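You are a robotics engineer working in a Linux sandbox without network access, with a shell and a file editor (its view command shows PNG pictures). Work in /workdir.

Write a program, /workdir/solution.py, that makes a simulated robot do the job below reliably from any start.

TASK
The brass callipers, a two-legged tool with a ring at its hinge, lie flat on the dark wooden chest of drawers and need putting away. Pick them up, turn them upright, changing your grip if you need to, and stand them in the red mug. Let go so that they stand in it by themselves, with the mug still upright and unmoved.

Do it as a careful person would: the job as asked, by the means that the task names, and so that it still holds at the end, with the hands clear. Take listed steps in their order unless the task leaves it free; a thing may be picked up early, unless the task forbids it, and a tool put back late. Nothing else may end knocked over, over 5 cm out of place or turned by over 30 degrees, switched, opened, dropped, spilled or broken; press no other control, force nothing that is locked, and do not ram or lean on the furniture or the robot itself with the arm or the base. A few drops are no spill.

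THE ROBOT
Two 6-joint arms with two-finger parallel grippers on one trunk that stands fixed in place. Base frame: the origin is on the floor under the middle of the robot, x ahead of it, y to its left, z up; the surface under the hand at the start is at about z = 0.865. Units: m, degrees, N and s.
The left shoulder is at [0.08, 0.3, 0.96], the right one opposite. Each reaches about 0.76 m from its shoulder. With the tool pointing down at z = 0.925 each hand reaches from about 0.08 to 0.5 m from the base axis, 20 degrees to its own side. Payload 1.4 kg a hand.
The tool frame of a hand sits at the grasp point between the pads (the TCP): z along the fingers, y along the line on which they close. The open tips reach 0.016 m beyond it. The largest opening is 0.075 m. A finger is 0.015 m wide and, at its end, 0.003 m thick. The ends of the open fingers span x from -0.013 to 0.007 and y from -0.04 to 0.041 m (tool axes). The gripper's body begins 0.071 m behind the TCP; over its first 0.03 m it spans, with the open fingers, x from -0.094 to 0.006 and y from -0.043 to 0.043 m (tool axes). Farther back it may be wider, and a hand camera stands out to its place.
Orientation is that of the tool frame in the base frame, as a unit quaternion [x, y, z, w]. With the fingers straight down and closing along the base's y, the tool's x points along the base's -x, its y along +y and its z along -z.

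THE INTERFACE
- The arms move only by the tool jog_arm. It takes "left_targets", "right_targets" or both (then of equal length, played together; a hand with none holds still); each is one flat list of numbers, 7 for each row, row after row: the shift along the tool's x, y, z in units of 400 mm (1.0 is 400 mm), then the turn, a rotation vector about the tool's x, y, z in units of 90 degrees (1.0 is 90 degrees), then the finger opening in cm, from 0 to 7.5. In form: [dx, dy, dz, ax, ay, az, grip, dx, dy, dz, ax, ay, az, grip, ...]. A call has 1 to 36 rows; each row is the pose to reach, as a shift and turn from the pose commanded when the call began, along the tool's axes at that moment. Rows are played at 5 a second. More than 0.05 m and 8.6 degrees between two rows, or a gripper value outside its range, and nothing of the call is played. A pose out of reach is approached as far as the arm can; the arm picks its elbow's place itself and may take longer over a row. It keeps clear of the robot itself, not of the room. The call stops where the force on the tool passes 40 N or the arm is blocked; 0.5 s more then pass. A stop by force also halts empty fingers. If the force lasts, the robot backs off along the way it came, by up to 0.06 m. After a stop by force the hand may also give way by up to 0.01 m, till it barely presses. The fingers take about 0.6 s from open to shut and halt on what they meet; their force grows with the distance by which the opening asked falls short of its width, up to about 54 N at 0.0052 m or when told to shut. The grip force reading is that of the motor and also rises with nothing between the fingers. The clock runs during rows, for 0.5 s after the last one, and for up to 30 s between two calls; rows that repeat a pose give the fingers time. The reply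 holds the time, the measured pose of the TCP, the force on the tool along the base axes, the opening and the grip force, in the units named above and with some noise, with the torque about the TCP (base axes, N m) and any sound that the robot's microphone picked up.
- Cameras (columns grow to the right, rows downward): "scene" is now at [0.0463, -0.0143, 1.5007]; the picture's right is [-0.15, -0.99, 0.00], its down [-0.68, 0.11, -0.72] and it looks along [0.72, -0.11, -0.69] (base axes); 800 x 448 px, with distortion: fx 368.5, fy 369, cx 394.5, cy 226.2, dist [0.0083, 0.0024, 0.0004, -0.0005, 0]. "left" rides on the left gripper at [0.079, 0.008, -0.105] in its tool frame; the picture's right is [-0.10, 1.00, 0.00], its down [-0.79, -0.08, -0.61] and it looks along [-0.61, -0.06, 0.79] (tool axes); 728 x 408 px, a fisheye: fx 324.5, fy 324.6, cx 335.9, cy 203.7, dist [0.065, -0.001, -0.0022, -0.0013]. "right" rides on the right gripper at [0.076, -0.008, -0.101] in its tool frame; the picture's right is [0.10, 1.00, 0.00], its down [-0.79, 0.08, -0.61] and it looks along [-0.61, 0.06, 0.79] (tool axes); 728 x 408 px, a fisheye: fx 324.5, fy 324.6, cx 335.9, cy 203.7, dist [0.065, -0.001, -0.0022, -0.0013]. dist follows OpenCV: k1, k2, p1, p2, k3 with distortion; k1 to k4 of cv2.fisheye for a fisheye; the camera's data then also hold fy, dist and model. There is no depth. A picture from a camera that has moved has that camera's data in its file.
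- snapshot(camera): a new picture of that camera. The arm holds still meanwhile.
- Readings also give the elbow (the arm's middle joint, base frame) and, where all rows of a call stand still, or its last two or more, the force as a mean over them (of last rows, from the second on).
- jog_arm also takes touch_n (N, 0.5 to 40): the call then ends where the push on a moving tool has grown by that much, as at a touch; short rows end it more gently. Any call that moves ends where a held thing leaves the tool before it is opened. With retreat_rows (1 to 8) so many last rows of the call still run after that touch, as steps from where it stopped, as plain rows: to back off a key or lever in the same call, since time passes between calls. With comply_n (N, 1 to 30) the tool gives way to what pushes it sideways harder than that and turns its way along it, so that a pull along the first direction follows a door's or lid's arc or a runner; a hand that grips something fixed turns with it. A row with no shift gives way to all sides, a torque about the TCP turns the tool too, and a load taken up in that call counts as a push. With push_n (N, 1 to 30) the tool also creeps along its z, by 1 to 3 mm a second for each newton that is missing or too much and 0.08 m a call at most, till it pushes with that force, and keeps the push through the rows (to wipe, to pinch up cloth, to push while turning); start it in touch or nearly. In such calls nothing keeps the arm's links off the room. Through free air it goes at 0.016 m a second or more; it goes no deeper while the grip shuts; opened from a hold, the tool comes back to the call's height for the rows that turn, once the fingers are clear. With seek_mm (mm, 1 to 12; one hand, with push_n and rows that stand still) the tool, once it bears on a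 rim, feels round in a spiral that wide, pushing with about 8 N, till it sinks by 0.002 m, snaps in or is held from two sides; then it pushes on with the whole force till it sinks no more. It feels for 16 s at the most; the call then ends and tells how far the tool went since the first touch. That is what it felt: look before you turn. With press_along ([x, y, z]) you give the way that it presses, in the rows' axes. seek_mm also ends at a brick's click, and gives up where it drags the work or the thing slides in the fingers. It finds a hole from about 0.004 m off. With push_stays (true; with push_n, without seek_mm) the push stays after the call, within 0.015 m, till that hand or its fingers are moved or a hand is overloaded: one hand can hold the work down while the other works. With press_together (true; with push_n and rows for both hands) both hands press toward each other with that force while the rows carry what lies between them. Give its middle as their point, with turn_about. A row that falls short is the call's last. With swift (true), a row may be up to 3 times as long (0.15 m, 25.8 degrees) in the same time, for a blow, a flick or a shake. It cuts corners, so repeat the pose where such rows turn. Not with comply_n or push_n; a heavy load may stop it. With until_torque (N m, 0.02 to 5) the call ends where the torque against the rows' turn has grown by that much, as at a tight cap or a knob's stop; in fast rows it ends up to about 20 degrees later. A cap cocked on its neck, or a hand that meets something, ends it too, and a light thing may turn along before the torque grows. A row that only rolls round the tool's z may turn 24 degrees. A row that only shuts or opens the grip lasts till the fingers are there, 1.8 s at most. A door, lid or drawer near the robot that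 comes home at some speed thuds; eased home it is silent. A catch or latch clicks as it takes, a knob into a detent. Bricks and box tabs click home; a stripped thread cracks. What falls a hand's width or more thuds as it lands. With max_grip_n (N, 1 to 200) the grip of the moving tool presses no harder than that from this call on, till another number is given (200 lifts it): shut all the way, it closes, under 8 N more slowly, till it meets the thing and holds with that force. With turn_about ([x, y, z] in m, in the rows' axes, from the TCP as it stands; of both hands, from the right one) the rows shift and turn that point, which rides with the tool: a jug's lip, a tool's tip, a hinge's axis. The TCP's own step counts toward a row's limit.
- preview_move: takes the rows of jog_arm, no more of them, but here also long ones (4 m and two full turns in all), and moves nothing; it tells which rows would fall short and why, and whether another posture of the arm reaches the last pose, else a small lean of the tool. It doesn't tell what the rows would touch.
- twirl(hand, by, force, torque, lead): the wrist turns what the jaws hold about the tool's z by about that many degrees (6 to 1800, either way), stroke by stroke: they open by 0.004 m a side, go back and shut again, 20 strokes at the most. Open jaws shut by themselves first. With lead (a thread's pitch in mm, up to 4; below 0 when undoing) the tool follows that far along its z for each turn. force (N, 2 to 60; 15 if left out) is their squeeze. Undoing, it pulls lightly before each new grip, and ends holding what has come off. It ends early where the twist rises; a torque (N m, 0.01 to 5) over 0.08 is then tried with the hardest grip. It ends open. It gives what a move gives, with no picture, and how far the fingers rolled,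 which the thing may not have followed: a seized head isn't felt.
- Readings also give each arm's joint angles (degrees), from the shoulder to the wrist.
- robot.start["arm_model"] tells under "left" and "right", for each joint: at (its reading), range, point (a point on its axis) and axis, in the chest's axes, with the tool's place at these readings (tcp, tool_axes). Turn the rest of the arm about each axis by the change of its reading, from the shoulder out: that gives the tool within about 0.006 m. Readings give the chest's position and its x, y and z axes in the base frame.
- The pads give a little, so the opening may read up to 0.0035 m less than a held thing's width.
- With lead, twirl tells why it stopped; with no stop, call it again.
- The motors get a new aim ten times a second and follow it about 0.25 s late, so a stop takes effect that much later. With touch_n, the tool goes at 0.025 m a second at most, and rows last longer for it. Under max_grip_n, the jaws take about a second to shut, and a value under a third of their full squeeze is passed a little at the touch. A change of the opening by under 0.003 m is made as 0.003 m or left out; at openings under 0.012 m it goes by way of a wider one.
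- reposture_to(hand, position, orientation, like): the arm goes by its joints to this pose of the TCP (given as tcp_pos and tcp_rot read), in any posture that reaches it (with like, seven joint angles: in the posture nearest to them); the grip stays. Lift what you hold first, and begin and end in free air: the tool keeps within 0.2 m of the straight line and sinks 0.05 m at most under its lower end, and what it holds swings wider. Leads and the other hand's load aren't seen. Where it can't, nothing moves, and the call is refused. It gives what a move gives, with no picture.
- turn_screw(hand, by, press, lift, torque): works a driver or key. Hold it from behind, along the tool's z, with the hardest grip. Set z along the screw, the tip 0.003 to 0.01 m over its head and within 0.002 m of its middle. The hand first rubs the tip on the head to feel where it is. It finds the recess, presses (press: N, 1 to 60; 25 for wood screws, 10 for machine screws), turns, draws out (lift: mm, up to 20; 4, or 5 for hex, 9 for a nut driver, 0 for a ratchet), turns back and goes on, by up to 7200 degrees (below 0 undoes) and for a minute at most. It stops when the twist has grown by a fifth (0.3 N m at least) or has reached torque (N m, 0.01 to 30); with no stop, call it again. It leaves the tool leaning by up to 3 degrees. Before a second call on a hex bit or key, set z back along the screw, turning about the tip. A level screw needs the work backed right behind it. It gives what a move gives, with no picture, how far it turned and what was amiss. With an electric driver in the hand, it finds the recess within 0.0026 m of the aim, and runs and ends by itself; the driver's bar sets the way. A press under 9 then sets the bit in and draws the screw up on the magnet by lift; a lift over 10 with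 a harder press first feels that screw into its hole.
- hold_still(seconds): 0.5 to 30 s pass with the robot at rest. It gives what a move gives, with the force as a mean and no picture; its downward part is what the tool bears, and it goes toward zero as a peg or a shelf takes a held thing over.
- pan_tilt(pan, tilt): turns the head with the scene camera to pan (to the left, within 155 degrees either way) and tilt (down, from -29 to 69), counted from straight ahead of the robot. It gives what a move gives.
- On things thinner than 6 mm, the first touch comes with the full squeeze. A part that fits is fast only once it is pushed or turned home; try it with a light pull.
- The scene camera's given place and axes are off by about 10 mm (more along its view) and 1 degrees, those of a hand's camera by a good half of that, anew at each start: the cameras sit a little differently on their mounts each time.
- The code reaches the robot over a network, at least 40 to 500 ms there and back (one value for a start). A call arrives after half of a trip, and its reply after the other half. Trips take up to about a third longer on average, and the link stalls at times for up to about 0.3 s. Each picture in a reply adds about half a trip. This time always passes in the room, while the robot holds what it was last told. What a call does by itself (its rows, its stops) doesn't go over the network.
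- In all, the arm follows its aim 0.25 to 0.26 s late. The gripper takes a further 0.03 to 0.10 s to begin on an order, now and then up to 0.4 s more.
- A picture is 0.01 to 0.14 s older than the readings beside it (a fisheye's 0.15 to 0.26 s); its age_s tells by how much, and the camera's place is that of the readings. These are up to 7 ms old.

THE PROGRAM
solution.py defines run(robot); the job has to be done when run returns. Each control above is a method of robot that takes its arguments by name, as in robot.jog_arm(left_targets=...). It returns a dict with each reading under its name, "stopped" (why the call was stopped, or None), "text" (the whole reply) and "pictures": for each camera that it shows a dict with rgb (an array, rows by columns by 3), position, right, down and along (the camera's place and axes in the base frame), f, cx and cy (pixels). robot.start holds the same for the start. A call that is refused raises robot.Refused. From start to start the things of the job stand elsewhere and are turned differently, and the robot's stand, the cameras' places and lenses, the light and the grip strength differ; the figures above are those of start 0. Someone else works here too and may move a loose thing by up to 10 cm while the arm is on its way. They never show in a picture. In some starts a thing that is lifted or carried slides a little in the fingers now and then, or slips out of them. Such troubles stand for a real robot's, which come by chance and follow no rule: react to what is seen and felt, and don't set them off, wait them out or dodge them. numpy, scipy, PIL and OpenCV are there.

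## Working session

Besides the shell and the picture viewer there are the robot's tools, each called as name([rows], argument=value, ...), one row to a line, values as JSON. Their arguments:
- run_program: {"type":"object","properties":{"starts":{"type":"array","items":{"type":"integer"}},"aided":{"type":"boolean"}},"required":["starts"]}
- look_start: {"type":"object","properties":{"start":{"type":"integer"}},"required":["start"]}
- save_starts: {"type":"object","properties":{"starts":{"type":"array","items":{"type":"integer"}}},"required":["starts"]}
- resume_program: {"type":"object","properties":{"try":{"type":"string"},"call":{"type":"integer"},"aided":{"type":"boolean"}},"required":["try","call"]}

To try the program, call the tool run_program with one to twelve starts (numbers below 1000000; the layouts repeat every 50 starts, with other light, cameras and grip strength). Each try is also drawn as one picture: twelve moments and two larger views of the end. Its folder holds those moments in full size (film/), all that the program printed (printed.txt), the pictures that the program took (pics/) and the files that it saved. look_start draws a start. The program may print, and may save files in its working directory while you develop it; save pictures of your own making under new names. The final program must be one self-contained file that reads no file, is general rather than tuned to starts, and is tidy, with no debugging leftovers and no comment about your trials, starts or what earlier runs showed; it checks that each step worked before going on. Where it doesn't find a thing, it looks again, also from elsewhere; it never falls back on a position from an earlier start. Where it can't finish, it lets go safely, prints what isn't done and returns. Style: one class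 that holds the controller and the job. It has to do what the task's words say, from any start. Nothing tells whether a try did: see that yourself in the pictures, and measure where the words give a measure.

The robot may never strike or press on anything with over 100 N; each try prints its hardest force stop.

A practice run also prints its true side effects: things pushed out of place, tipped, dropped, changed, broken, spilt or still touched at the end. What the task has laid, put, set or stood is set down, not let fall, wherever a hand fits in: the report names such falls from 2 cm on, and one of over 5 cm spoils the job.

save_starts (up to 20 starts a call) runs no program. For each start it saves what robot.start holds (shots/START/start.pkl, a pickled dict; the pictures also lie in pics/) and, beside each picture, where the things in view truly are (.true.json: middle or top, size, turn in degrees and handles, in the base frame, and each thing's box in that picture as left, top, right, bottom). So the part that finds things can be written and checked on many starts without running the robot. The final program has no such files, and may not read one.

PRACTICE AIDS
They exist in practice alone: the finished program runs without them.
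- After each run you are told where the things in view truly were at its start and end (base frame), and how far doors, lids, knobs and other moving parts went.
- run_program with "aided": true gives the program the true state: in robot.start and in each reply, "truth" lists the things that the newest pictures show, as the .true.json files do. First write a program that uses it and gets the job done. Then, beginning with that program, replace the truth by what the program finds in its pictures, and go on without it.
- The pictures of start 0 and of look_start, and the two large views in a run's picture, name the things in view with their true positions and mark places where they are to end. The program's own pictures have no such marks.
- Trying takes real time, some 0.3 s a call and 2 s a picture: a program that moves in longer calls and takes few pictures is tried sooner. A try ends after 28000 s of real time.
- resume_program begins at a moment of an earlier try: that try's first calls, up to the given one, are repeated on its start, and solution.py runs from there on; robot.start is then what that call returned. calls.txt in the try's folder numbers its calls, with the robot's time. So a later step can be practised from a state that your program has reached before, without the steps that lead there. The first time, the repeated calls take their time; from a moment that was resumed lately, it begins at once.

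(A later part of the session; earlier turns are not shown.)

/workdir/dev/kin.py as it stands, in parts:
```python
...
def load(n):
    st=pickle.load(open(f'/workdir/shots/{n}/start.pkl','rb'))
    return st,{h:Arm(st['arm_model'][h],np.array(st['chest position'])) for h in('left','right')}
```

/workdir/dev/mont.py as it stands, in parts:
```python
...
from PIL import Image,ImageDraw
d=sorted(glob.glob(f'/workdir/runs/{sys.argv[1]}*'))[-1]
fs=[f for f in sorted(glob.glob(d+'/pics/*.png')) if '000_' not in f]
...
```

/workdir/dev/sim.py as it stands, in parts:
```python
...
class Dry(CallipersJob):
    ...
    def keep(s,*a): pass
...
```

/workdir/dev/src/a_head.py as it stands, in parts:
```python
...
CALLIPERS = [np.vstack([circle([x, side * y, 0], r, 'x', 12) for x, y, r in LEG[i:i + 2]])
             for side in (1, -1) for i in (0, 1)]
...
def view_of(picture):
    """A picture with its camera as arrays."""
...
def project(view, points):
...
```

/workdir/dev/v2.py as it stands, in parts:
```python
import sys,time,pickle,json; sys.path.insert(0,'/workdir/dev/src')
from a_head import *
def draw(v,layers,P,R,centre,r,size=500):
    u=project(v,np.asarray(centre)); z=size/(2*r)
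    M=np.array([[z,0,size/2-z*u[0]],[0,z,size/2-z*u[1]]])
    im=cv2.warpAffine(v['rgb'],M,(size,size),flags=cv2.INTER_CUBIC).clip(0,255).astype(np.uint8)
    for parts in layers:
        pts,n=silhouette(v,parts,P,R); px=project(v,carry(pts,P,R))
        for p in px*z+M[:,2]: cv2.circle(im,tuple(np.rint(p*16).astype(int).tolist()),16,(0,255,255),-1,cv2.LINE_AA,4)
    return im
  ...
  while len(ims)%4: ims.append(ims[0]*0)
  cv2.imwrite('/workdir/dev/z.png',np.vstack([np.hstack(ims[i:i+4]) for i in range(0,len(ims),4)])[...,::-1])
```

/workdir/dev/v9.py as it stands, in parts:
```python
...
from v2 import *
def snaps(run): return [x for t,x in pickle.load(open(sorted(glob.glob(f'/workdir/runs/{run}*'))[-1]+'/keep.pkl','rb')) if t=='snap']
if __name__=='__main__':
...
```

View /workdir/runs/013_start4/film.png

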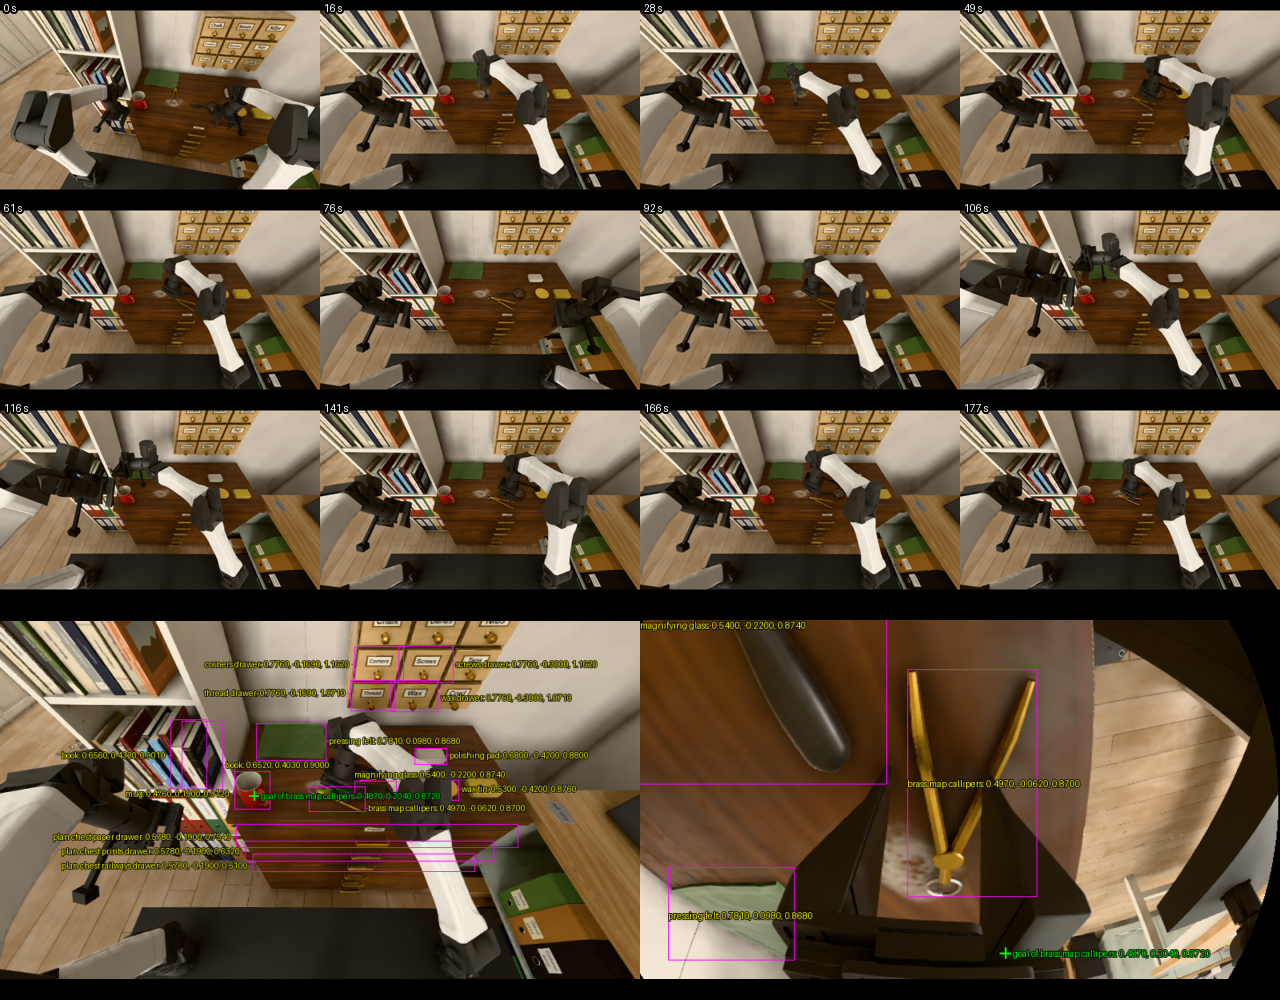

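```bash
cd /workdir; grep -vE "^mug|^edge|^follow" runs/013_start3/log.txt | sed -n '7,200p' | sed -E 's/ F \([^)]*\)//; s/([0-9]\.[0-9])00/\1/g' | cut -c1-150
```

```text
standing 0.267 (24, 15, 90, -0.010)
lying 0.5 [0.6536, -0.1013, 0.87] -1.058 0.951
plan 2.437 (right, [-90.0, -20.0, 0.0]mm, 0, 18) [[0.6536, -0.1013], [0.6536, -0.1013], [0.5186, -0.1613]] [-1.0576, -1.0576] edge 0.408
#7 t17 r (0.552, -0.099, 0.935) err (1.6, -0.5, 3.5) (0.7, -0.2, 0.1) gap 34.2 
#8 snap scene ((0.623, -0.120, 0.872), -90.0, 88) (0.564, 0.090, 0.872)
#9 snap right ((0.623, -0.120, 0.872), -90.0, 88) (0.564, 0.090, 0.872)
mount [-1.1, -0.4, 0.6]mm
inspect 0.750 [0.6597, -0.1236, 0.874] [-0.8, -1.5, -1.7] 0.902
agree [6.1, -21.3, 0.0]mm -1.663
#10 t20 r (0.250, -0.360, 0.990) err (1.9, -1.3, 1.4) (-0.3, -0.3, -0.0) gap 34.2 
#11 snap scene ((0.623, -0.120, 0.872), -90.0, 88) (0.564, 0.090, 0.872)
lying 0.5 [0.6535, -0.1014, 0.87] -1.110 0.927
#12 t24 r (0.552, -0.099, 0.935) err (-1.0, -1.0, 3.8) (0.4, -0.0, 0.4) gap 34.2 
#13 snap scene ((0.623, -0.120, 0.872), -90.0, 88) (0.564, 0.090, 0.872)
#14 snap right ((0.623, -0.120, 0.872), -90.0, 88) (0.564, 0.090, 0.872)
inspect 0.760 [0.66, -0.1239, 0.8734] [-0.6, -1.4, -1.7] 0.892
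agree [6.4, -21.5, 0.0]mm -1.666
plan 3.254 (right, [-75.0, -17.5, 0.0]mm, 0, 22) [[0.66, -0.1229], [0.66, -0.1229], [0.525, -0.1829]] [-1.0576, -1.0576] edge 0.414
#15 t29 r (0.578, -0.138, 0.898) err (-0.3, -0.0, 8.2) (-0.1, -0.7, -0.3) gap 34.2 
#16 t30 r (0.578, -0.138, 0.898) err (-0.9, 0.9, -1.7) (-0.2, 0.1, 0.3) gap 34.2 
#17 t31 r (0.578, -0.138, 0.898) err (-0.5, 0.6, -1.5) (0.2, 0.1, 0.2) gap 34.2 
#18 snap right ((0.623, -0.120, 0.872), -90.0, 88) (0.564, 0.090, 0.872)
#19 t32 r (0.581, -0.139, 0.898) err (0.6, 1.3, -0.9) (0.3, -0.1, 0.1) gap 34.2 
#20 t33 r (0.581, -0.139, 0.876) err (1.3, 1.0, 5.6) (0.3, -0.1, 0.0) gap 34.2 
#21 t34 r (0.581, -0.139, 0.871) err (1.2, 1.0, 10.1) (0.5, -0.3, 0.0) gap 33.9 
#22 t35 r (0.581, -0.139, 0.877) err (1.0, 1.2, 4.6) (0.5, -0.2, 0.0) gap 34.2 
#23 t37 r (0.581, -0.139, 0.877) err (1.0, 2.0, 4.8) (0.9, -0.1, 0.3) gap 7.6 
#24 t41 r (0.444, -0.2, 0.877) err (14.3, 4.1, 4.0) (1.3, -2.3, 0.1) gap 7.6 
#25 t42 r (0.444, -0.2, 0.881) err (1.0, 0.2, -0.1) (1.2, -2.4, 0.1) gap 7.6 
#26 t43 r (0.444, -0.2, 0.881) err (0.3, 0.1, -0.1) (1.2, -2.2, -0.0) gap 7.6 
#27 t44 r (0.444, -0.2, 0.881) err (0.2, -4.7, 0.3) (0.0, -2.4, -0.4) gap 27.7 
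#28 t45 r (0.444, -0.2, 0.911) err (-14.4, -7.0, -15.2) (-0.5, 1.3, -0.3) gap 27.7 
#29 t46 r (0.444, -0.2, 0.935) err (-14.2, -7.0, -15.5) (-0.4, 1.4, -0.2) gap 27.7 
#30 t49 r (0.250, -0.360, 0.990) err (-9.6, -6.2, -6.7) (-0.1, 0.2, -0.1) gap 27.7 
#31 t50 r (0.250, -0.360, 0.990) err (-5.3, -0.6, -4.0) (0.3, 0.5, 0.2) gap 27.7 
#32 snap scene ((0.486, -0.182, 0.870), -92.0, 90) (0.564, 0.090, 0.872)
standing 0.271 (24, 15, 90, -0.010)
lying 0.590 [0.5229, -0.183, 0.87] -2.360 0.938
#33 t53 r (0.426, -0.179, 0.936) err (-6.5, 0.0, -0.2) (0.6, 0.0, 0.2) gap 45.6 
#34 t54 r (0.426, -0.179, 0.936) err (-0.8, 0.5, -0.8) (0.1, 0.2, 0.2) gap 45.6 
#35 snap scene ((0.486, -0.182, 0.870), -92.0, 90) (0.564, 0.090, 0.872)
#36 snap right ((0.486, -0.182, 0.870), -92.0, 90) (0.564, 0.090, 0.872)
inspect 0.680 [0.5228, -0.1873, 0.8688] [0.1, 1.9, -1.5] 0.989
agree [-0.1, -3.3, -0.0]mm -1.523
#37 t56 r (0.521, -0.187, 0.897) err (-1.3, 1.4, 1.8) (-0.0, 0.0, 0.2) gap 45.6 
#38 t57 r (0.521, -0.187, 0.897) err (0.3, 0.7, 0.6) (-0.0, -0.1, -0.0) gap 45.6 
#39 snap right ((0.495, -0.096, 0.870), -64.0, 90) (0.564, 0.090, 0.872)
SETBACK the callipers are not where they were seen
#40 t58 r (0.521, -0.187, 0.935) err (0.8, 0.5, -12.8) (-0.4, 1.3, 0.0) gap 45.6 
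#41 t61 r (0.250, -0.360, 0.990) err (4.8, 0.1, -0.1) (-0.4, 0.1, -0.3) gap 45.6 
#42 snap scene ((0.495, -0.096, 0.870), -64.0, 90) (0.564, 0.090, 0.872)
standing 0.253 (24, 15, 90, -0.010)
lying 0.620 [0.5288, -0.0868, 0.87] 25.568 0.959
#43 t64 r (0.440, -0.129, 0.936) err (0.1, -2.5, -1.7) (0.0, 0.2, -0.5) gap 45.6 
#44 snap scene ((0.495, -0.096, 0.870), -64.0, 90) (0.564, 0.090, 0.872)
#45 snap right ((0.495, -0.096, 0.870), -64.0, 90) (0.564, 0.090, 0.872)
inspect 0.780 [0.5307, -0.0827, 0.8673] [-1.7, 1.8, -1.6] 0.980
agree [1.5, 5.0, -0.0]mm -1.572
#46 t66 r (0.527, -0.084, 0.895) err (1.1, -2.8, -0.1) (0.2, -0.0, -0.0) gap 45.6 
#47 t67 r (0.527, -0.084, 0.895) err (1.7, 0.2, 0.2) (0.3, -0.0, -0.0) gap 45.6 
#48 snap right ((0.495, -0.096, 0.870), -64.0, 90) (0.564, 0.090, 0.872)
#49 t68 r (0.523, -0.079, 0.895) err (0.4, 0.1, -5.3) (0.1, 0.6, -0.0) gap 45.6 
#50 t70 r (0.523, -0.079, 0.873) err (0.5, 0.3, 9.3) (0.5, -0.2, 0.0) gap 45.6 
#51 t71 r (0.523, -0.079, 0.868) err (0.5, 0.3, 13.9) (0.5, -0.3, 0.0) gap 45.6 
#52 t71 r (0.523, -0.079, 0.877) err (0.3, 0.3, 4.8) (0.5, -0.3, 0.0) gap 45.6 
#53 snap right ((0.495, -0.096, 0.870), -64.0, 90) (0.564, 0.090, 0.872)
miss [2.4, -1.2, -1.5]mm
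#54 t73 r (0.523, -0.079, 0.877) err (0.2, 2.4, 4.9) (0.3, -0.1, 0.1) gap 20.7 
#55 t74 r (0.523, -0.079, 0.927) err (-0.7, 2.0, -10.5) (-0.5, 1.3, -0.2) gap 20.7 
#56 snap right ((0.494, -0.094, 0.903), -62.0, 88) (0.564, 0.090, 0.872)
gripped ([11.6, -1.1, -10.8]mm, [-6.2, 0.2, -0.5], 0.381)
#57 t78 r (0.601, 0.102, 1.143) err (2.4, 1.7, -4.7) (-0.7, 1.2, 0.2) gap 20.4 
#58 t80 l (0.460, 0.184, 1.086) err (0.1, 2.1, 0.7) (0.1, -0.2, 0.5) gap 75.0 
#59 snap right ((0.608, 0.101, 1.1), -65.0, 14) (0.564, 0.090, 0.872)
gripped ([-2.2, 0.8, 3.1]mm, [0.4, -4.4, -2.0], 0.418)
#60 snap scene ((0.608, 0.102, 1.1), -65.0, 14) (0.564, 0.090, 0.872)
held scene None
#61 snap left ((0.608, 0.102, 1.1), -65.0, 14) (0.564, 0.090, 0.872)
held left ([7.9, 2.8, 12.1]mm, [0.4, 3.8, -4.8], 0.816)
tips [18.5, 2.9, 52.4]mm axis [0.1857, 0.1581, 0.9698] hinge in tool [-0.6, 0.3, 12.8]mm
aim [18.3, -6.3, 52.4]mm
#62 t83 r (0.585, 0.1, 1.109) err (3.3, 1.6, -16.7) (-1.7, 2.3, 0.2) gap 20.4 
#63 snap right ((0.592, 0.098, 1.053), -65.0, 15) (0.564, 0.090, 0.872)
gripped ([-2.1, -0.1, 2.4]mm, [0.8135, 0.1203, 0.0039], 0.439)
#64 snap scene ((0.592, 0.098, 1.053), -65.0, 15) (0.564, 0.090, 0.872)
held scene None
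#65 snap left ((0.592, 0.098, 1.053), -65.0, 15) (0.564, 0.090, 0.872)
held left ([11.8, -1.8, 11.0]mm, [0.5, 3.5, -3.6], 0.816)
tips [4.0, -2.2, 10.6]mm axis [0.2053, 0.1728, 0.9633] hinge in tool [-3.6, -2.6, 15.1]mm
aim [5.4, -3.8, 10.6]mm
#66 t85 r (0.581, 0.103, 1.096) err (-0.4, 0.8, 0.5) (-1.6, 2.2, 0.1) gap 20.4 
#67 snap right ((0.585, 0.1, 1.057), -65.0, 15) (0.564, 0.090, 0.872)
gripped ([-1.0, 0.3, 1.4]mm, [-0.4929, 0.1142, 0.0102], 0.441)
#68 snap scene ((0.585, 0.1, 1.057), -65.0, 15) (0.564, 0.090, 0.872)
held scene None
#69 snap left ((0.585, 0.1, 1.057), -65.0, 15) (0.564, 0.090, 0.872)
held left ([11.0, -2.4, 8.5]mm, [-1.7, -0.1, -3.1], 0.813)
tips [-2.9, 0.2, 13.5]mm axis [0.2016, 0.1692, 0.9647] hinge in tool [-2.7, -2.0, 14.9]mm
aim [0.1, 1.5, 13.5]mm
#70 t87 r (0.582, 0.102, 1.091) err (-0.1, -0.6, 0.3) (-1.7, 2.3, 0.2) gap 20.4 
#71 t88 r (0.582, 0.102, 1.071) err (-1.0, 0.9, 16.0) (-0.1, 0.3, 0.1) gap 20.4 
TROUBLE the callipers did not go into the mug
#72 t90 r (0.581, 0.103, 1.126) err (0.3, 0.1, -4.5) (-1.6, 1.8, -0.1) gap 20.4 
#73 t93 r (0.524, -0.079, 0.907) err (-7.1, -0.7, 12.0) (-0.8, 0.6, 0.5) gap 20.4 
#74 t94 r (0.524, -0.079, 0.885) err (-6.6, -0.4, 7.7) (-1.0, 1.3, 0.4) gap 20.4 
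#75 t96 r (0.524, -0.079, 0.880) err (-6.9, -0.5, 9.3) (-1.0, 1.3, 0.3) gap 20.4 
#76 t96 r (0.524, -0.079, 0.875) err (-7.2, -0.6, 13.7) (-0.8, 0.9, 0.2) gap 20.4 
#77 t97 r (0.524, -0.079, 0.884) err (-6.1, 0.0, 16.7) (-0.5, 0.4, 0.2) gap 20.4 
#78 t98 r (0.519, -0.079, 0.896) err (-5.9, -1.0, 11.0) (-0.8, 1.0, 0.2) gap 20.4 
#79 t100 r (0.519, -0.079, 0.896) err (-6.0, -0.9, 10.7) (-0.8, 1.0, 0.2) gap 46.5 
#80 t101 r (0.519, -0.079, 0.926) err (-4.4, -0.1, 19.8) (-0.3, 0.0, -0.0) gap 46.5 
SETBACK the callipers did not go into the mug
#81 t104 l (0.250, 0.360, 0.990) err (2.7, -0.3, 0.6) (-0.1, -0.4, 0.1) gap 75.0 
#82 t107 r (0.250, -0.360, 0.990) err (-1.3, -2.2, 20.2) (-0.5, 0.1, -0.3) gap 46.5 
#83 t108 r (0.250, -0.360, 0.990) err (-4.1, -0.2, 3.8) (-0.3, 0.6, -0.2) gap 46.5 
#84 snap scene ((0.484, -0.095, 0.870), -56.0, 90) (0.564, 0.090, 0.872)
standing 0.260 (24, 15, 90, -0.010)
lying 0.610 [0.518, -0.0766, 0.87] 32.983 0.961
#85 t112 r (0.435, -0.130, 0.936) err (-4.2, 0.1, 5.6) (0.4, -0.5, -0.6) gap 46.5 
#86 t113 r (0.435, -0.130, 0.936) err (-1.7, 1.2, 0.1) (0.0, 0.5, 0.2) gap 46.5 
#87 snap scene ((0.484, -0.095, 0.870), -56.0, 90) (0.564, 0.090, 0.872)
#88 snap right ((0.484, -0.095, 0.870), -56.0, 90) (0.564, 0.090, 0.872)
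inspect 0.770 [0.5164, -0.0775, 0.8684] [-1.5, 1.7, -1.4] 0.973
agree [-2.1, -0.1, -0.0]mm -1.434
#89 t114 r (0.514, -0.079, 0.896) err (-1.9, 2.7, 2.1) (0.3, 0.5, 1.0) gap 46.5 
#90 t115 r (0.514, -0.079, 0.896) err (-1.0, 1.3, -4.7) (-0.2, 0.6, -0.1) gap 46.5 
#91 t116 r (0.514, -0.079, 0.896) err (-1.2, 0.3, -5.4) (-0.1, 0.4, -0.2) gap 46.5 
#92 t117 r (0.514, -0.079, 0.896) err (0.2, 0.4, 0.5) (0.0, -0.3, -0.2) gap 46.5 
#93 snap right ((0.484, -0.095, 0.870), -56.0, 90) (0.564, 0.090, 0.872)
#94 t118 r (0.511, -0.077, 0.896) err (0.8, -1.1, -2.8) (-0.2, 0.1, -0.0) gap 46.5 
#95 t119 r (0.511, -0.077, 0.874) err (0.1, -1.8, 8.7) (0.1, -0.4, -0.2) gap 46.5 
#96 t120 r (0.511, -0.077, 0.869) err (-0.1, -1.5, 13.2) (0.2, -0.6, -0.0) gap 46.5 
#97 t121 r (0.511, -0.077, 0.878) err (-0.5, -2.1, 6.1) (0.2, -0.5, -0.0) gap 46.5 
#98 snap right ((0.484, -0.095, 0.870), -56.0, 90) (0.564, 0.090, 0.872)
miss [1.3, 2.8, -1.0]mm
#99 t123 r (0.511, -0.077, 0.878) err (1.5, -1.1, 7.4) (0.3, -0.8, -0.2) gap 20.7 
#100 t124 r (0.511, -0.077, 0.928) err (0.3, -1.6, -3.7) (-0.3, 0.1, -0.2) gap 20.7 
#101 snap right ((0.485, -0.096, 0.906), -58.0, 87) (0.564, 0.090, 0.872)
gripped ([9.8, -0.4, -5.9]mm, [-4.9, -0.4, 2.4], 0.415)
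#102 t126 r (0.596, 0.092, 1.141) err (-64.6, -123.6, -137.1) (-16.5, 49.9, 13.0) gap 0.0 ['stopped in row 4 (right hand): the held thing left the too
TROUBLE stopped in row 4 (right hand): the held thing left the tool; the commanded pose is now the measured one
#103 t127 r (0.532, -0.032, 1.004) err (0.1, -0.1, 0.0) (0.0, 0.0, 0.0) gap 0.0 
#104 t129 r (0.532, -0.032, 1.004) err (-0.1, -0.3, 0.4) (-0.1, 0.1, -0.0) gap 46.5 
#105 t130 r (0.532, -0.032, 1.034) err (-0.6, -0.8, 4.3) (0.2, -0.3, -0.1) gap 46.5 
SETBACK stopped in row 4 (right hand): the held thing left the tool; the commanded pose is now the measured one
#106 t133 r (0.250, -0.360, 0.990) err (3.0, -0.2, 2.0) (-0.2, -0.4, -0.0) gap 46.5 
#107 snap scene ((0.508, -0.065, 0.870), -57.0, 90) (0.564, 0.090, 0.872)
standing 0.267 (24, 15, 90, -0.010)
lying 0.610 [0.5411, -0.0486, 0.87] 31.264 0.975
#108 t137 r (0.455, -0.101, 0.935) err (-2.3, -1.9, 2.7) (0.1, -0.4, -0.6) gap 46.5 
#109 snap scene ((0.508, -0.065, 0.870), -57.0, 90) (0.564, 0.090, 0.872)
#110 snap right ((0.508, -0.065, 0.870), -57.0, 90) (0.564, 0.090, 0.872)
inspect 0.8 [0.5424, -0.0468, 0.868] [-0.7, 1.7, -1.2] 0.952
agree [1.0, 2.5, -0.0]mm -1.226
#111 t139 r (0.538, -0.050, 0.895) err (0.5, -0.5, 5.5) (0.2, -0.5, 0.2) gap 46.5 
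#112 t140 r (0.538, -0.050, 0.895) err (0.5, -0.1, 1.3) (0.1, 0.0, -0.1) gap 46.5 
#113 snap right ((0.508, -0.065, 0.870), -57.0, 90) (0.564, 0.090, 0.872)
#114 t141 r (0.533, -0.045, 0.895) err (-0.3, -0.3, -6.5) (-0.2, 1.0, -0.1) gap 46.5 
#115 t142 r (0.533, -0.045, 0.873) err (0.4, 0.2, 9.5) (0.4, -0.0, -0.1) gap 46.5 
#116 t143 r (0.533, -0.045, 0.868) err (0.3, 0.2, 14.1) (0.5, -0.3, -0.2) gap 46.5 
#117 t144 r (0.533, -0.045, 0.878) err (0.3, 0.1, 5.1) (0.4, -0.2, -0.1) gap 46.5 
#118 snap right ((0.508, -0.065, 0.870), -57.0, 90) (0.564, 0.090, 0.872)
miss [3.5, -0.9, -1.0]mm
#119 t145 r (0.533, -0.045, 0.878) err (0.9, 0.5, 5.1) (0.5, -0.3, -0.2) gap 20.7 
#120 t147 r (0.533, -0.045, 0.928) err (-1.5, -1.2, -13.9) (-0.5, 1.6, -0.2) gap 20.7 
#121 snap right ((0.506, -0.066, 0.899), -57.0, 89) (0.564, 0.090, 0.872)
gripped ([12.0, -0.7, -12.3]mm, [-0.4617, 0.5022, -0.5243], 0.326)
#122 t151 r (0.607, 0.096, 1.140) err (-0.4, -1.8, -9.4) (-0.9, 1.5, -0.1) gap 20.7 
#123 t153 l (0.436, 0.213, 1.106) err (0.3, 2.1, 2.3) (0.2, -0.6, 0.7) gap 75.0 
#124 snap right ((0.605, 0.091, 1.094), -77.0, 22) (0.564, 0.090, 0.872)
gripped ([-0.4, 0.2, 0.7]mm, [-3.4, 0.1, 0.9], 0.331)
#125 snap scene ((0.605, 0.091, 1.094), -77.0, 22) (0.564, 0.090, 0.872)
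held scene None
#126 snap left ((0.605, 0.091, 1.094), -77.0, 22) (0.564, 0.090, 0.872)
held left ([13.5, 5.0, 14.7]mm, [0.8, 3.7, -3.7], 0.791)
tips [-1.7, -2.9, 51.9]mm axis [0.3857, 0.1095, 0.9161] hinge in tool [-0.4, 2.4, 14.1]mm
#127 t156 l (0.250, 0.360, 0.990) err (3.5, -0.1, 0.6) (-0.2, -0.4, -0.0) gap 75.0 
#128 t157 r (0.590, 0.097, 1.125) err (2.0, 4.6, -23.9) (-1.5, 2.2, -0.5) gap 20.7 
#129 t160 l (0.455, 0.183, 1.086) err (-0.9, 2.4, 1.7) (-0.0, -0.2, 0.9) gap 75.0 
#130 snap right ((0.590, 0.1, 1.063), -64.0, 23) (0.564, 0.090, 0.872)
gripped ([9.6, -2.5, -10.6]mm, [-0.5637, -1.0599, 0.6577], 0.362)
#131 snap scene ((0.590, 0.1, 1.063), -64.0, 23) (0.564, 0.090, 0.872)
held scene None
#132 snap left ((0.590, 0.1, 1.063), -64.0, 23) (0.564, 0.090, 0.872)
held left ([12.7, 4.7, 12.2]mm, [0.3, 3.9, -4.5], 0.823)
tips [-8.5, -5.6, 24.1]mm axis [0.3593, 0.2036, 0.9107] hinge in tool [-2.3, -0.2, 18.4]mm
#133 t163 l (0.250, 0.360, 0.990) err (5.4, -0.7, 1.6) (-0.4, -0.6, 0.1) gap 75.0 
#134 t164 r (0.584, 0.1, 1.123) err (1.6, 4.6, -19.9) (-1.3, 2.2, -0.4) gap 20.7 
#135 t166 l (0.444, 0.168, 1.086) err (-1.6, 2.4, 1.2) (-0.0, 0.2, 0.6) gap 75.0 
#136 snap right ((0.583, 0.102, 1.066), -56.0, 23) (0.564, 0.090, 0.872)
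gripped ([11.4, -0.2, -15.4]mm, [-1.7, -1.2, 1.2], 0.353)
#137 snap scene ((0.583, 0.102, 1.066), -56.0, 23) (0.564, 0.090, 0.872)
held scene ([11.5, -2.4, 11.5]mm, [-0.4, -4.2, 0.8], 0.470)
#138 snap left ((0.583, 0.102, 1.066), -56.0, 23) (0.564, 0.090, 0.872)
```

```bash
cd /workdir; grep -E "^#(6[2-9]|7[0-9]|8[0-3]) t" runs/013_start3/log.txt | cut -c1-170; sed -n '70,80p' runs/013_start3/calls.txt | cut -c1-300; ls runs/013_start3; tail -32 runs/013_start3/log.txt | grep -vE "^mug|^edge|^follow" | sed -E 's/ F \([^)]*\)//; s/([0-9]\.[0-9])00/\1/g' | cut -c1-150
```

```text
#62 t83 r (0.585, 0.100, 1.109) err (3.300, 1.600, -16.700) (-1.700, 2.300, 0.200) F (6.000, 4.800, 0.100) gap 20.4 
#66 t85 r (0.581, 0.103, 1.096) err (-0.400, 0.800, 0.500) (-1.600, 2.200, 0.100) F (6.000, 5.400, 0.800) gap 20.4 
#70 t87 r (0.582, 0.102, 1.091) err (-0.100, -0.600, 0.300) (-1.700, 2.300, 0.200) F (9.500, 7.600, 0.800) gap 20.4 
#71 t88 r (0.582, 0.102, 1.071) err (-1.000, 0.900, 16.000) (-0.100, 0.300, 0.100) F (5.800, 4.200, 2.300) gap 20.4 
#72 t90 r (0.581, 0.103, 1.126) err (0.300, 0.100, -4.500) (-1.600, 1.800, -0.100) F (2.000, 2.700, -3.000) gap 20.4 
#73 t93 r (0.524, -0.079, 0.907) err (-7.100, -0.700, 12.000) (-0.800, 0.600, 0.500) F (6.100, 3.500, -0.300) gap 20.4 
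#74 t94 r (0.524, -0.079, 0.885) err (-6.600, -0.400, 7.700) (-1.000, 1.300, 0.400) F (8.700, 4.400, 0.600) gap 20.4 
#75 t96 r (0.524, -0.079, 0.880) err (-6.900, -0.500, 9.300) (-1.000, 1.300, 0.300) F (6.800, 3.800, 0.500) gap 20.4 
#76 t96 r (0.524, -0.079, 0.875) err (-7.200, -0.600, 13.700) (-0.800, 0.900, 0.200) F (7.300, 4.700, 1.900) gap 20.4 
#77 t97 r (0.524, -0.079, 0.884) err (-6.100, 0.000, 16.700) (-0.500, 0.400, 0.200) F (-4.300, -2.000, -1.200) gap 20.4 
#78 t98 r (0.519, -0.079, 0.896) err (-5.900, -1.000, 11.000) (-0.800, 1.000, 0.200) F (-6.200, -3.100, -3.900) gap 20.4 
#79 t100 r (0.519, -0.079, 0.896) err (-6.000, -0.900, 10.700) (-0.800, 1.000, 0.200) F (0.200, -0.100, 0.000) gap 46.5 
#80 t101 r (0.519, -0.079, 0.926) err (-4.400, -0.100, 19.800) (-0.300, 0.000, -0.000) F (2.300, 1.200, 0.200) gap 46.5 
#81 t104 l (0.250, 0.360, 0.990) err (2.700, -0.300, 0.600) (-0.100, -0.400, 0.100) F (2.600, -1.100, 2.700) gap 75.0 
#82 t107 r (0.250, -0.360, 0.990) err (-1.300, -2.200, 20.200) (-0.500, 0.100, -0.300) F (3.200, 1.100, 2.100) gap 46.5 
#83 t108 r (0.250, -0.360, 0.990) err (-4.100, -0.200, 3.800) (-0.300, 0.600, -0.200) F (1.500, -1.200, 2.200) gap 46.5 
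70 86.6 s jog_arm
71 87.7 s jog_arm
72 89.5 s jog_arm
73 93.3 s jog_arm
74 94.5 s jog_arm
75 95.5 s jog_arm
76 96.5 s jog_arm
77 97.3 s jog_arm
78 98.1 s jog_arm
79 99.9 s jog_arm
80 101.4 s jog_arm
calls.txt
film
film.png
keep.pkl
log.txt
pics
printed.txt
solution.py
held scene ([1.4, -14.5, -2.5]mm, [-3.4, 0.8, 1.3], 0.414)
#144 snap left ((0.581, 0.1, 1.064), -59.0, 23) (0.564, 0.090, 0.872)
held left ([4.5, -5.4, 8.3]mm, [-1.3, -0.2, -2.0], 0.690)
tips [-6.4, -11.0, 28.1]mm axis [0.2894, 0.2599, 0.9213] hinge in tool [-7.4, -5.8, 21.3]mm
aim [1.2, -4.7, 28.1]mm
#145 t175 r (0.577, 0.107, 1.097) err (-0.9, 1.4, 0.6) (-1.5, 2.2, -0.0) gap 20.7 
#146 t176 r (0.577, 0.107, 1.097) err (-0.9, 0.6, 0.2) (-1.5, 2.1, -0.1) gap 20.7 
#147 snap right ((0.575, 0.104, 1.060), -58.0, 23) (0.564, 0.090, 0.872)
gripped ([11.6, -0.7, -14.5]mm, [-0.1163, -0.2748, 0.0088], 0.373)
#148 snap scene ((0.575, 0.104, 1.060), -58.0, 23) (0.564, 0.090, 0.872)
held scene ([10.0, -6.8, 8.6]mm, [-2.0, -1.5, 1.0], 0.399)
#149 snap left ((0.575, 0.104, 1.060), -58.0, 23) (0.564, 0.090, 0.872)
held left ([18.9, 1.4, 18.3]mm, [0.1, 3.5, -3.6], 0.675)
tips [-11.3, -7.3, 24.2]mm axis [0.3046, 0.2528, 0.9183] hinge in tool [-6.4, -7.0, 22.6]mm
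aim [-0.4, 1.3, 24.2]mm
#150 t178 r (0.577, 0.107, 1.081) err (-1.8, 0.3, 6.0) (-1.1, 1.7, -0.1) gap 20.7 
#151 t179 r (0.577, 0.107, 1.061) err (-2.5, -1.2, 13.3) (-0.4, 0.8, -0.1) gap 20.7 
TROUBLE the callipers did not go into the mug
#152 t181 r (0.575, 0.106, 1.123) err (1.8, 0.1, -11.4) (-1.5, 2.0, -0.1) gap 20.7 
#153 t184 r (0.534, -0.045, 0.908) err (-3.7, -0.8, 14.8) (-0.3, -0.0, -0.5) gap 20.7 
#154 t186 r (0.534, -0.045, 0.886) err (-5.1, -2.8, 1.4) (-1.0, 1.5, -0.6) gap 20.7 
#155 t187 r (0.534, -0.045, 0.881) err (-4.1, -2.2, 3.3) (-0.8, 1.1, -0.5) gap 20.7 
#156 t188 r (0.534, -0.045, 0.876) err (-3.8, -1.9, 7.9) (-0.5, 0.6, -0.5) gap 20.7 
#157 t188 r (0.534, -0.045, 0.879) err (-3.9, -2.1, 4.5) (-0.5, 0.6, -0.5) gap 20.7 
#158 t189 r (0.531, -0.046, 0.882) err (-2.7, -1.3, 1.8) (-0.7, 0.9, -0.6) gap 20.7 
#159 t191 r (0.531, -0.046, 0.882) err (-3.0, -0.8, 1.3) (-0.9, 0.9, -0.6) gap 45.6 
#160 t192 r (0.531, -0.046, 0.912) err (-2.3, -1.7, 17.1) (0.0, -0.3, -0.3) gap 45.6 
SETBACK the callipers did not go into the mug
cpu 25.376
```

```bash
cd /workdir; grep -vE "^mug|^edge|^follow" runs/013_start28/log.txt | sed -n '7,200p' | sed -E 's/ F \([^)]*\)//; s/([0-9]\.[0-9])00/\1/g' | grep -vE "snap scene" | cut -c1-140
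```

```text
standing 0.194 (328, 21, -30, -0.010)
lying 0.520 [0.5531, -0.0565, 0.87] 0.489 0.923
plan 0.764 (right, [-90.0, -20.0, 0.0]mm, 0, 6) [[0.5531, -0.0565], [0.5531, -0.0565], [0.4931, -0.1015]] [0.4887, 0.4887] edge 0.3
#7 t18 r (0.455, -0.057, 0.936) err (-2.0, -0.8, 2.8) (0.3, -0.3, 0.1) gap 34.6 
#9 snap right ((0.523, -0.070, 0.872), -90.0, 88) (0.463, 0.174, 0.872)
mount [3.7, 0.3, -1.8]mm
inspect 0.770 [0.5633, -0.0598, 0.8743] [0.8, -2.1, 2.1] 0.970
agree [10.3, -4.5, 0.0]mm 2.135
plan 1.491 (right, [-75.0, -17.5, 0.0]mm, 0, 6) [[0.5634, -0.0611], [0.5634, -0.0611], [0.4884, -0.0911]] [0.4887, 0.4887] edge 0.310
#10 t23 r (0.487, -0.081, 0.899) err (-0.0, 0.3, 2.7) (-0.1, -0.6, -0.2) gap 34.6 
#11 t24 r (0.487, -0.081, 0.899) err (0.2, -0.2, 0.6) (-0.2, -0.2, -0.1) gap 34.6 
#12 snap right ((0.523, -0.070, 0.872), -90.0, 88) (0.463, 0.174, 0.872)
#13 t25 r (0.486, -0.084, 0.899) err (-0.6, 0.4, -4.2) (-0.5, 0.5, 0.0) gap 34.6 
#14 t26 r (0.486, -0.084, 0.877) err (-1.1, 0.0, 6.1) (-0.4, 0.3, 0.0) gap 34.4 
#15 t27 r (0.486, -0.084, 0.872) err (-1.3, 0.1, 10.7) (-0.2, 0.0, 0.1) gap 34.4 
#16 t28 r (0.486, -0.084, 0.878) err (-1.5, 0.0, 4.7) (-0.3, 0.2, 0.1) gap 34.6 
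#17 t30 r (0.486, -0.084, 0.878) err (-1.2, 0.0, 4.7) (0.1, 0.2, 0.1) gap 8.0 
#18 t34 r (0.412, -0.109, 0.878) err (12.0, 3.1, 4.9) (1.2, -1.9, 0.1) gap 7.8 
#19 t35 r (0.412, -0.109, 0.883) err (0.6, 0.1, 0.0) (1.3, -2.0, 0.1) gap 7.8 
#20 t36 r (0.412, -0.109, 0.883) err (0.2, -0.1, 0.0) (1.3, -2.0, 0.1) gap 7.8 
#21 t37 r (0.412, -0.109, 0.883) err (-0.8, 4.4, 0.4) (2.3, -2.0, 0.2) gap 27.8 
#22 t38 r (0.412, -0.109, 0.913) err (-15.2, -3.6, -13.2) (0.2, 2.1, 0.2) gap 27.8 
#23 t40 r (0.412, -0.109, 0.935) err (-14.6, -3.0, -13.8) (0.2, 2.1, 0.2) gap 27.8 
#24 t42 r (0.250, -0.360, 0.990) err (-7.1, -6.2, -3.6) (-0.3, 0.5, 0.2) gap 27.8 
#25 t43 r (0.250, -0.360, 0.990) err (-5.3, -0.2, -3.3) (0.1, 0.6, 0.0) gap 27.8 
standing 0.205 (328, 21, -30, -0.010)
lying 0.610 [0.4922, -0.0883, 0.87] 0.012 0.984
#27 t47 r (0.396, -0.088, 0.936) err (-4.3, -1.2, 0.8) (0.4, -0.2, 0.2) gap 45.9 
#29 snap right ((0.454, -0.096, 0.870), -91.0, 90) (0.463, 0.174, 0.872)
inspect 0.790 [0.4929, -0.0878, 0.8679] [0.8, 1.4, 1.8] 0.995
agree [0.8, -0.5, -0.0]mm 1.775
#30 t48 r (0.491, -0.088, 0.896) err (-4.3, 3.6, 1.5) (0.3, -0.4, 0.1) gap 45.9 
#31 t49 r (0.491, -0.088, 0.896) err (-0.9, 0.6, 1.4) (0.1, 0.0, -0.2) gap 45.9 
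#32 snap right ((0.454, -0.096, 0.870), -91.0, 90) (0.463, 0.174, 0.872)
#33 t50 r (0.491, -0.095, 0.896) err (-2.5, -1.0, -10.2) (-0.7, 1.4, -0.2) gap 45.9 
#34 t52 r (0.491, -0.095, 0.874) err (-2.7, -1.1, 8.7) (0.0, 0.3, -0.2) gap 45.9 
#35 t53 r (0.491, -0.095, 0.869) err (-3.0, -0.8, 13.5) (0.3, 0.0, -0.1) gap 45.9 
#36 t53 r (0.491, -0.095, 0.878) err (-3.2, -0.8, 5.3) (0.1, 0.2, -0.1) gap 45.9 
#37 snap right ((0.454, -0.096, 0.870), -91.0, 90) (0.463, 0.174, 0.872)
miss [1.0, 1.6, 1.2]mm
#38 t55 r (0.491, -0.095, 0.878) err (-2.8, -0.9, 5.3) (0.1, 0.3, -0.1) gap 20.6 
#39 t57 r (0.491, -0.095, 0.928) err (-0.5, -0.8, -12.0) (-0.5, 1.7, -0.0) gap 20.6 
#40 snap right ((0.456, -0.097, 0.899), -92.0, 87) (0.463, 0.174, 0.872)
gripped ([3.2, 0.3, -3.2]mm, [3.6, 0.3, 0.7], 0.486)
#41 t60 r (0.480, 0.196, 1.137) err (4.4, -160.0, -92.1) (-17.7, 36.6, -22.8) gap 0.0 ['heard: thud', 'stopped in row 7 (right hand): the he
TROUBLE stopped in row 7 (right hand): the held thing left the tool; the commanded pose is now the measured one
#42 t60 r (0.485, 0.036, 1.045) err (0.0, 0.0, 0.1) (0.0, 0.0, 0.0) gap 0.0 
#43 t62 r (0.485, 0.036, 1.045) err (-0.1, 0.2, 0.1) (-0.0, -0.0, 0.1) gap 46.2 
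#44 t63 r (0.485, 0.036, 1.075) err (-0.1, -1.3, 2.5) (0.1, -0.3, -0.1) gap 46.2 
SETBACK stopped in row 7 (right hand): the held thing left the tool; the commanded pose is now the measured one
#45 t66 r (0.250, -0.360, 0.990) err (3.7, -0.3, 2.0) (-0.3, -0.6, -0.0) gap 46.2 
standing 0.206 (328, 21, -30, -0.010)
lying 0.610 [0.5477, 0.0456, 0.87] 21.850 0.968
plan 1.144 (right, [-90.0, -20.0, 0.0]mm, 0, 14) [[0.5477, 0.0456], [0.492, 0.0233], [0.4577, -0.0294]] [21.8, 21.8] edge 0.311
#47 t77 r (0.454, 0.008, 0.935) err (-1.0, -0.9, 4.0) (0.5, -0.4, 0.2) gap 34.2 
#49 snap right ((0.511, 0.025, 0.871), -68.0, 89) (0.463, 0.174, 0.872)
inspect 0.820 [0.5462, 0.0489, 0.8751] [1.1, -1.0, 2.2] 0.986
agree [-1.0, 2.1, 0.0]mm 2.146
#50 t79 r (0.468, -0.009, 0.9) err (-1.0, -0.3, 3.6) (-0.0, -0.5, -0.1) gap 34.2 
#51 t80 r (0.468, -0.009, 0.9) err (0.4, 0.3, 1.5) (-0.0, -0.2, 0.2) gap 34.2 
#52 snap right ((0.511, 0.025, 0.871), -68.0, 89) (0.463, 0.174, 0.872)
#53 t81 r (0.469, -0.010, 0.9) err (0.9, 1.2, 1.6) (-0.0, -0.2, 0.2) gap 34.2 
#54 t82 r (0.469, -0.010, 0.878) err (0.2, 0.9, 7.1) (-0.0, -0.3, 0.3) gap 34.2 
#55 t83 r (0.469, -0.010, 0.873) err (0.4, 0.6, 11.6) (0.0, -0.3, 0.2) gap 34.2 
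#56 t84 r (0.469, -0.010, 0.880) err (0.2, 0.6, 4.9) (0.0, -0.3, 0.2) gap 34.2 
#57 t86 r (0.469, -0.010, 0.880) err (1.4, -0.0, 4.6) (0.1, -0.3, 0.2) gap 7.8 
#58 t90 r (0.377, -0.081, 0.880) err (8.6, 8.9, 4.2) (1.6, -1.1, 0.2) gap 7.8 
#59 t92 r (0.377, -0.081, 0.884) err (1.0, -0.2, 0.2) (1.6, -1.3, 0.2) gap 7.8 
#60 t92 r (0.378, -0.082, 0.885) err (0.3, -0.2, -0.0) (1.5, -1.2, 0.1) gap 7.8 
#61 t94 r (0.378, -0.082, 0.885) err (-2.2, 2.7, 0.2) (2.2, -0.9, 0.3) gap 27.7 
#62 t95 r (0.378, -0.082, 0.915) err (-11.5, -7.8, -11.9) (0.1, 1.3, 0.1) gap 27.8 
#63 t96 r (0.378, -0.082, 0.935) err (-10.8, -8.3, -12.8) (-0.1, 1.5, 0.1) gap 27.8 
#64 t98 r (0.250, -0.360, 0.990) err (-6.4, -9.6, -8.5) (-0.1, 0.9, 0.2) gap 27.8 
#65 t100 r (0.250, -0.360, 0.990) err (-1.2, -1.3, -0.3) (0.2, 0.2, 0.1) gap 27.8 
standing 0.203 (328, 21, -30, -0.010)
lying 0.650 [0.4546, -0.025, 0.87] 21.693 0.953
#67 t103 r (0.365, -0.061, 0.936) err (0.2, -3.9, 5.6) (0.2, -0.7, -0.1) gap 45.8 
#68 t104 r (0.365, -0.061, 0.936) err (0.0, -0.8, 0.9) (-0.1, 0.0, 0.1) gap 45.8 
#70 snap right ((0.420, -0.046, 0.870), -69.0, 90) (0.463, 0.174, 0.872)
inspect 0.850 [0.4539, -0.0223, 0.869] [-0.2, 1.2, 1.8] 0.994
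agree [-0.3, 1.7, -0.0]mm 1.810
#71 t106 r (0.452, -0.023, 0.897) err (0.4, 3.8, 0.9) (0.1, -0.4, 0.1) gap 45.8 
#72 t107 r (0.452, -0.023, 0.897) err (-0.4, 0.6, -0.5) (-0.1, 0.4, -0.2) gap 45.8 
#73 snap right ((0.420, -0.046, 0.870), -69.0, 90) (0.463, 0.174, 0.872)
#74 t108 r (0.453, -0.031, 0.897) err (-2.9, -1.3, -10.7) (-1.1, 1.8, -0.1) gap 45.8 
#75 t110 r (0.453, -0.031, 0.875) err (-3.0, -1.5, 8.1) (-0.3, 0.6, -0.1) gap 45.8 
#76 t110 r (0.453, -0.031, 0.870) err (-3.2, -1.3, 12.7) (0.1, 0.5, -0.0) gap 45.8 
#77 t111 r (0.453, -0.031, 0.878) err (-3.3, -1.1, 5.2) (-0.1, 0.6, -0.2) gap 45.8 
#78 snap right ((0.420, -0.046, 0.870), -69.0, 90) (0.463, 0.174, 0.872)
miss [-2.8, 0.6, 1.7]mm
#79 t113 r (0.453, -0.031, 0.878) err (-2.9, -0.2, 5.2) (0.3, 0.4, -0.1) gap 20.8 
#80 t115 r (0.453, -0.031, 0.928) err (-2.4, 0.1, -12.8) (-0.9, 2.1, -0.1) gap 20.6 
#81 snap right ((0.421, -0.045, 0.901), -69.0, 88) (0.463, 0.174, 0.872)
gripped ([-4.0, 0.1, 4.5]mm, [-2.9, 0.4, -0.3], 0.529)
#82 t119 r (0.472, 0.194, 1.127) err (1.8, -5.7, -3.6) (-0.7, 1.5, -0.5) gap 20.6 
#83 t121 l (0.323, 0.231, 1.086) err (-2.6, 1.0, -3.8) (0.5, 0.7, 0.1) gap 75.0 
#84 snap right ((0.479, 0.190, 1.079), -44.0, 14) None
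gripped ([10.8, -0.0, -7.3]mm, [-5.4, 2.1, 0.3], 0.405)
held scene ([-1.2, 12.0, 4.6]mm, [3.1, -1.2, -0.8], 0.516)
#86 snap left ((0.479, 0.190, 1.079), -44.0, 14) (0.463, 0.174, 0.872)
held left ([0.8, 18.3, -0.7]mm, [1.6, 1.2, -5.7], 0.784)
tips [-0.4, 2.3, 28.9]mm axis [0.183, 0.1455, 0.9723] hinge in tool [5.3, 1.1, 24.3]mm
aim [1.0, 1.7, 28.9]mm
#87 t123 r (0.474, 0.187, 1.102) err (0.0, 1.7, 0.3) (-0.5, 1.4, -0.4) gap 20.6 
#88 t124 r (0.474, 0.187, 1.082) err (-0.9, 1.2, 1.0) (-0.4, 1.3, -0.4) gap 20.6 
#89 t126 r (0.474, 0.187, 1.054) err (-0.9, 0.5, 1.7) (-0.3, 1.3, -0.3) gap 20.6 
#90 t127 r (0.474, 0.187, 1.020) err (-0.8, 0.5, -0.7) (-0.4, 1.4, -0.3) gap 20.6 
#91 t128 r (0.474, 0.187, 1.016) err (-0.7, 0.3, -0.5) (-0.4, 1.4, -0.2) gap 20.6 
#92 t129 r (0.474, 0.187, 1.012) err (-0.8, 0.5, -1.2) (-0.4, 1.4, -0.2) gap 20.6 
#93 t130 r (0.474, 0.187, 1.008) err (-0.7, 0.6, 1.3) (-0.1, 1.0, -0.2) gap 20.6 
#94 t131 r (0.474, 0.187, 1.004) err (0.0, 1.5, 5.3) (0.4, 0.7, -0.2) gap 20.6 
floor 0.003
#96 snap left ((0.478, 0.191, 0.966), -43.0, 12) (0.463, 0.174, 0.872)
#97 t132 r (0.474, 0.187, 1.008) err (-0.1, 1.5, 1.6) (0.4, 0.7, -0.2) gap 20.6 
#98 t134 r (0.474, 0.187, 1.008) err (-0.2, 1.6, 1.5) (0.4, 0.6, -0.3) gap 49.8 
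#99 snap left ((0.476, 0.197, 0.956), -30.0, 28) (0.463, 0.174, 0.872)
#100 t136 r (0.420, 0.128, 1.023) err (3.3, 2.4, -7.0) (-0.6, 1.4, -0.2) gap 49.8 
#101 t137 l (0.250, 0.360, 0.990) err (4.5, -0.7, 2.1) (0.6, -0.9, -0.0) gap 75.0 
#102 t141 r (0.250, -0.360, 0.990) err (0.5, 2.9, 0.8) (0.2, 0.6, 0.1) gap 49.8 
standing 0.659 (152, 9, -30, -0.010)
lying 0.3 [0.5797, 0.265, 0.87] 37.771 0.674
cpu 25.372
```

```bash
cd /workdir; cat dev/v2.py | head -50; cat > dev/fits.py <<'E'
import sys,glob,pickle; sys.path.insert(0,'/workdir/dev')
from v2 import *
d=sorted(glob.glob(f'/workdir/runs/{sys.argv[1]}*'))[-1]; K=pickle.load(open(d+'/keep.pkl','rb')); ims=[]
own=len(sys.argv)>3
for tag,x in K:
    if tag=='snap': last=x
    if tag=='fit':
        cam,vp,vr,P,R,mug=x; v=view_of(last['picture']); v['pos']=vp; v['rot']=vr
        if (mug is None)!=own: continue
        if own: im=draw(v,[CALLIPERS],P,R,P-0.02*R[:,0],170,400)
        else:
            ext=np.linalg.norm(project(v,P+0.05*R[:,0])-project(v,mug))
            im=draw(v,[CALLIPERS],P,R,P-0.08*R[:,0],ext*0.55,400)
        cv2.putText(im,str(last['n']),(4,20),0,0.6,(0,255,0),2); ims.append(im)
ims=eval('ims['+(sys.argv[2] if len(sys.argv)>2 else ':12')+']')
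while len(ims)%4: ims.append(ims[0]*0)
cv2.imwrite('/workdir/dev/z.png',np.vstack([np.hstack(ims[i:i+4]) for i in range(0,len(ims),4)])[...,::-1])
E
python3 dev/fits.py 013_start3 :8 own
```

```text
import sys,time,pickle,json; sys.path.insert(0,'/workdir/dev/src')
from a_head import *
def draw(v,layers,P,R,centre,r,size=500):
    u=project(v,np.asarray(centre)); z=size/(2*r)
    M=np.array([[z,0,size/2-z*u[0]],[0,z,size/2-z*u[1]]])
    im=cv2.warpAffine(v['rgb'],M,(size,size),flags=cv2.INTER_CUBIC).clip(0,255).astype(np.uint8)
    for parts in layers:
        pts,n=silhouette(v,parts,P,R); px=project(v,carry(pts,P,R))
        for p in px*z+M[:,2]: cv2.circle(im,tuple(np.rint(p*16).astype(int).tolist()),16,(0,255,255),-1,cv2.LINE_AA,4)
    return im
if __name__=='__main__':
  ims=[]
  for run,ids in (('003_start0',(3,6,9)),('006_start4',(2,6,20)),('008_start4',(12,14,17,19,23))):
    L=pickle.load(open(f'/workdir/runs/{run}/log.pkl','rb'))
    for i in ids:
        r=L[i][1]; v=view_of(r['pictures']['right']); m=colour_maps(v); t=[x for x in r['truth'] if 'callip' in x['name']][0]
        y0=t['yaw']+90; h=np.array(t['centre'])+0.04*turn('z',y0)[:,0]
        sc,p,yaw=search_callipers(v,m['brass'],(h[0]-.06,h[0]+.06),(h[1]-.06,h[1]+.06),y0+np.arange(-30,31,2))
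        if p is None: print(run,i,'none'); continue
        P,R,sh=fit_outline(v,[(m['brass'],CALLIPERS)],p,turn('z',yaw),[.02,.02,.012,3,3,5],(12,10,7,5,3,2))
        print(run,i,'%.2f'%sc,np.round((p-h)*1000),yaw-y0,np.round((P-h)*1000,1),np.round(rotation_vector(R@turn('z',-y0)),1),np.round(sh,2))
        c=P-0.045*R[:,0]; ext=np.linalg.norm(project(v,P+0.05*R[:,0])-project(v,P-0.135*R[:,0]))
        ims.append(draw(v,[CALLIPERS],P,R,c,min(170,ext*0.62),400))
  while len(ims)%4: ims.append(ims[0]*0)
  cv2.imwrite('/workdir/dev/z.png',np.vstack([np.hstack(ims[i:i+4]) for i in range(0,len(ims),4)])[...,::-1])
```

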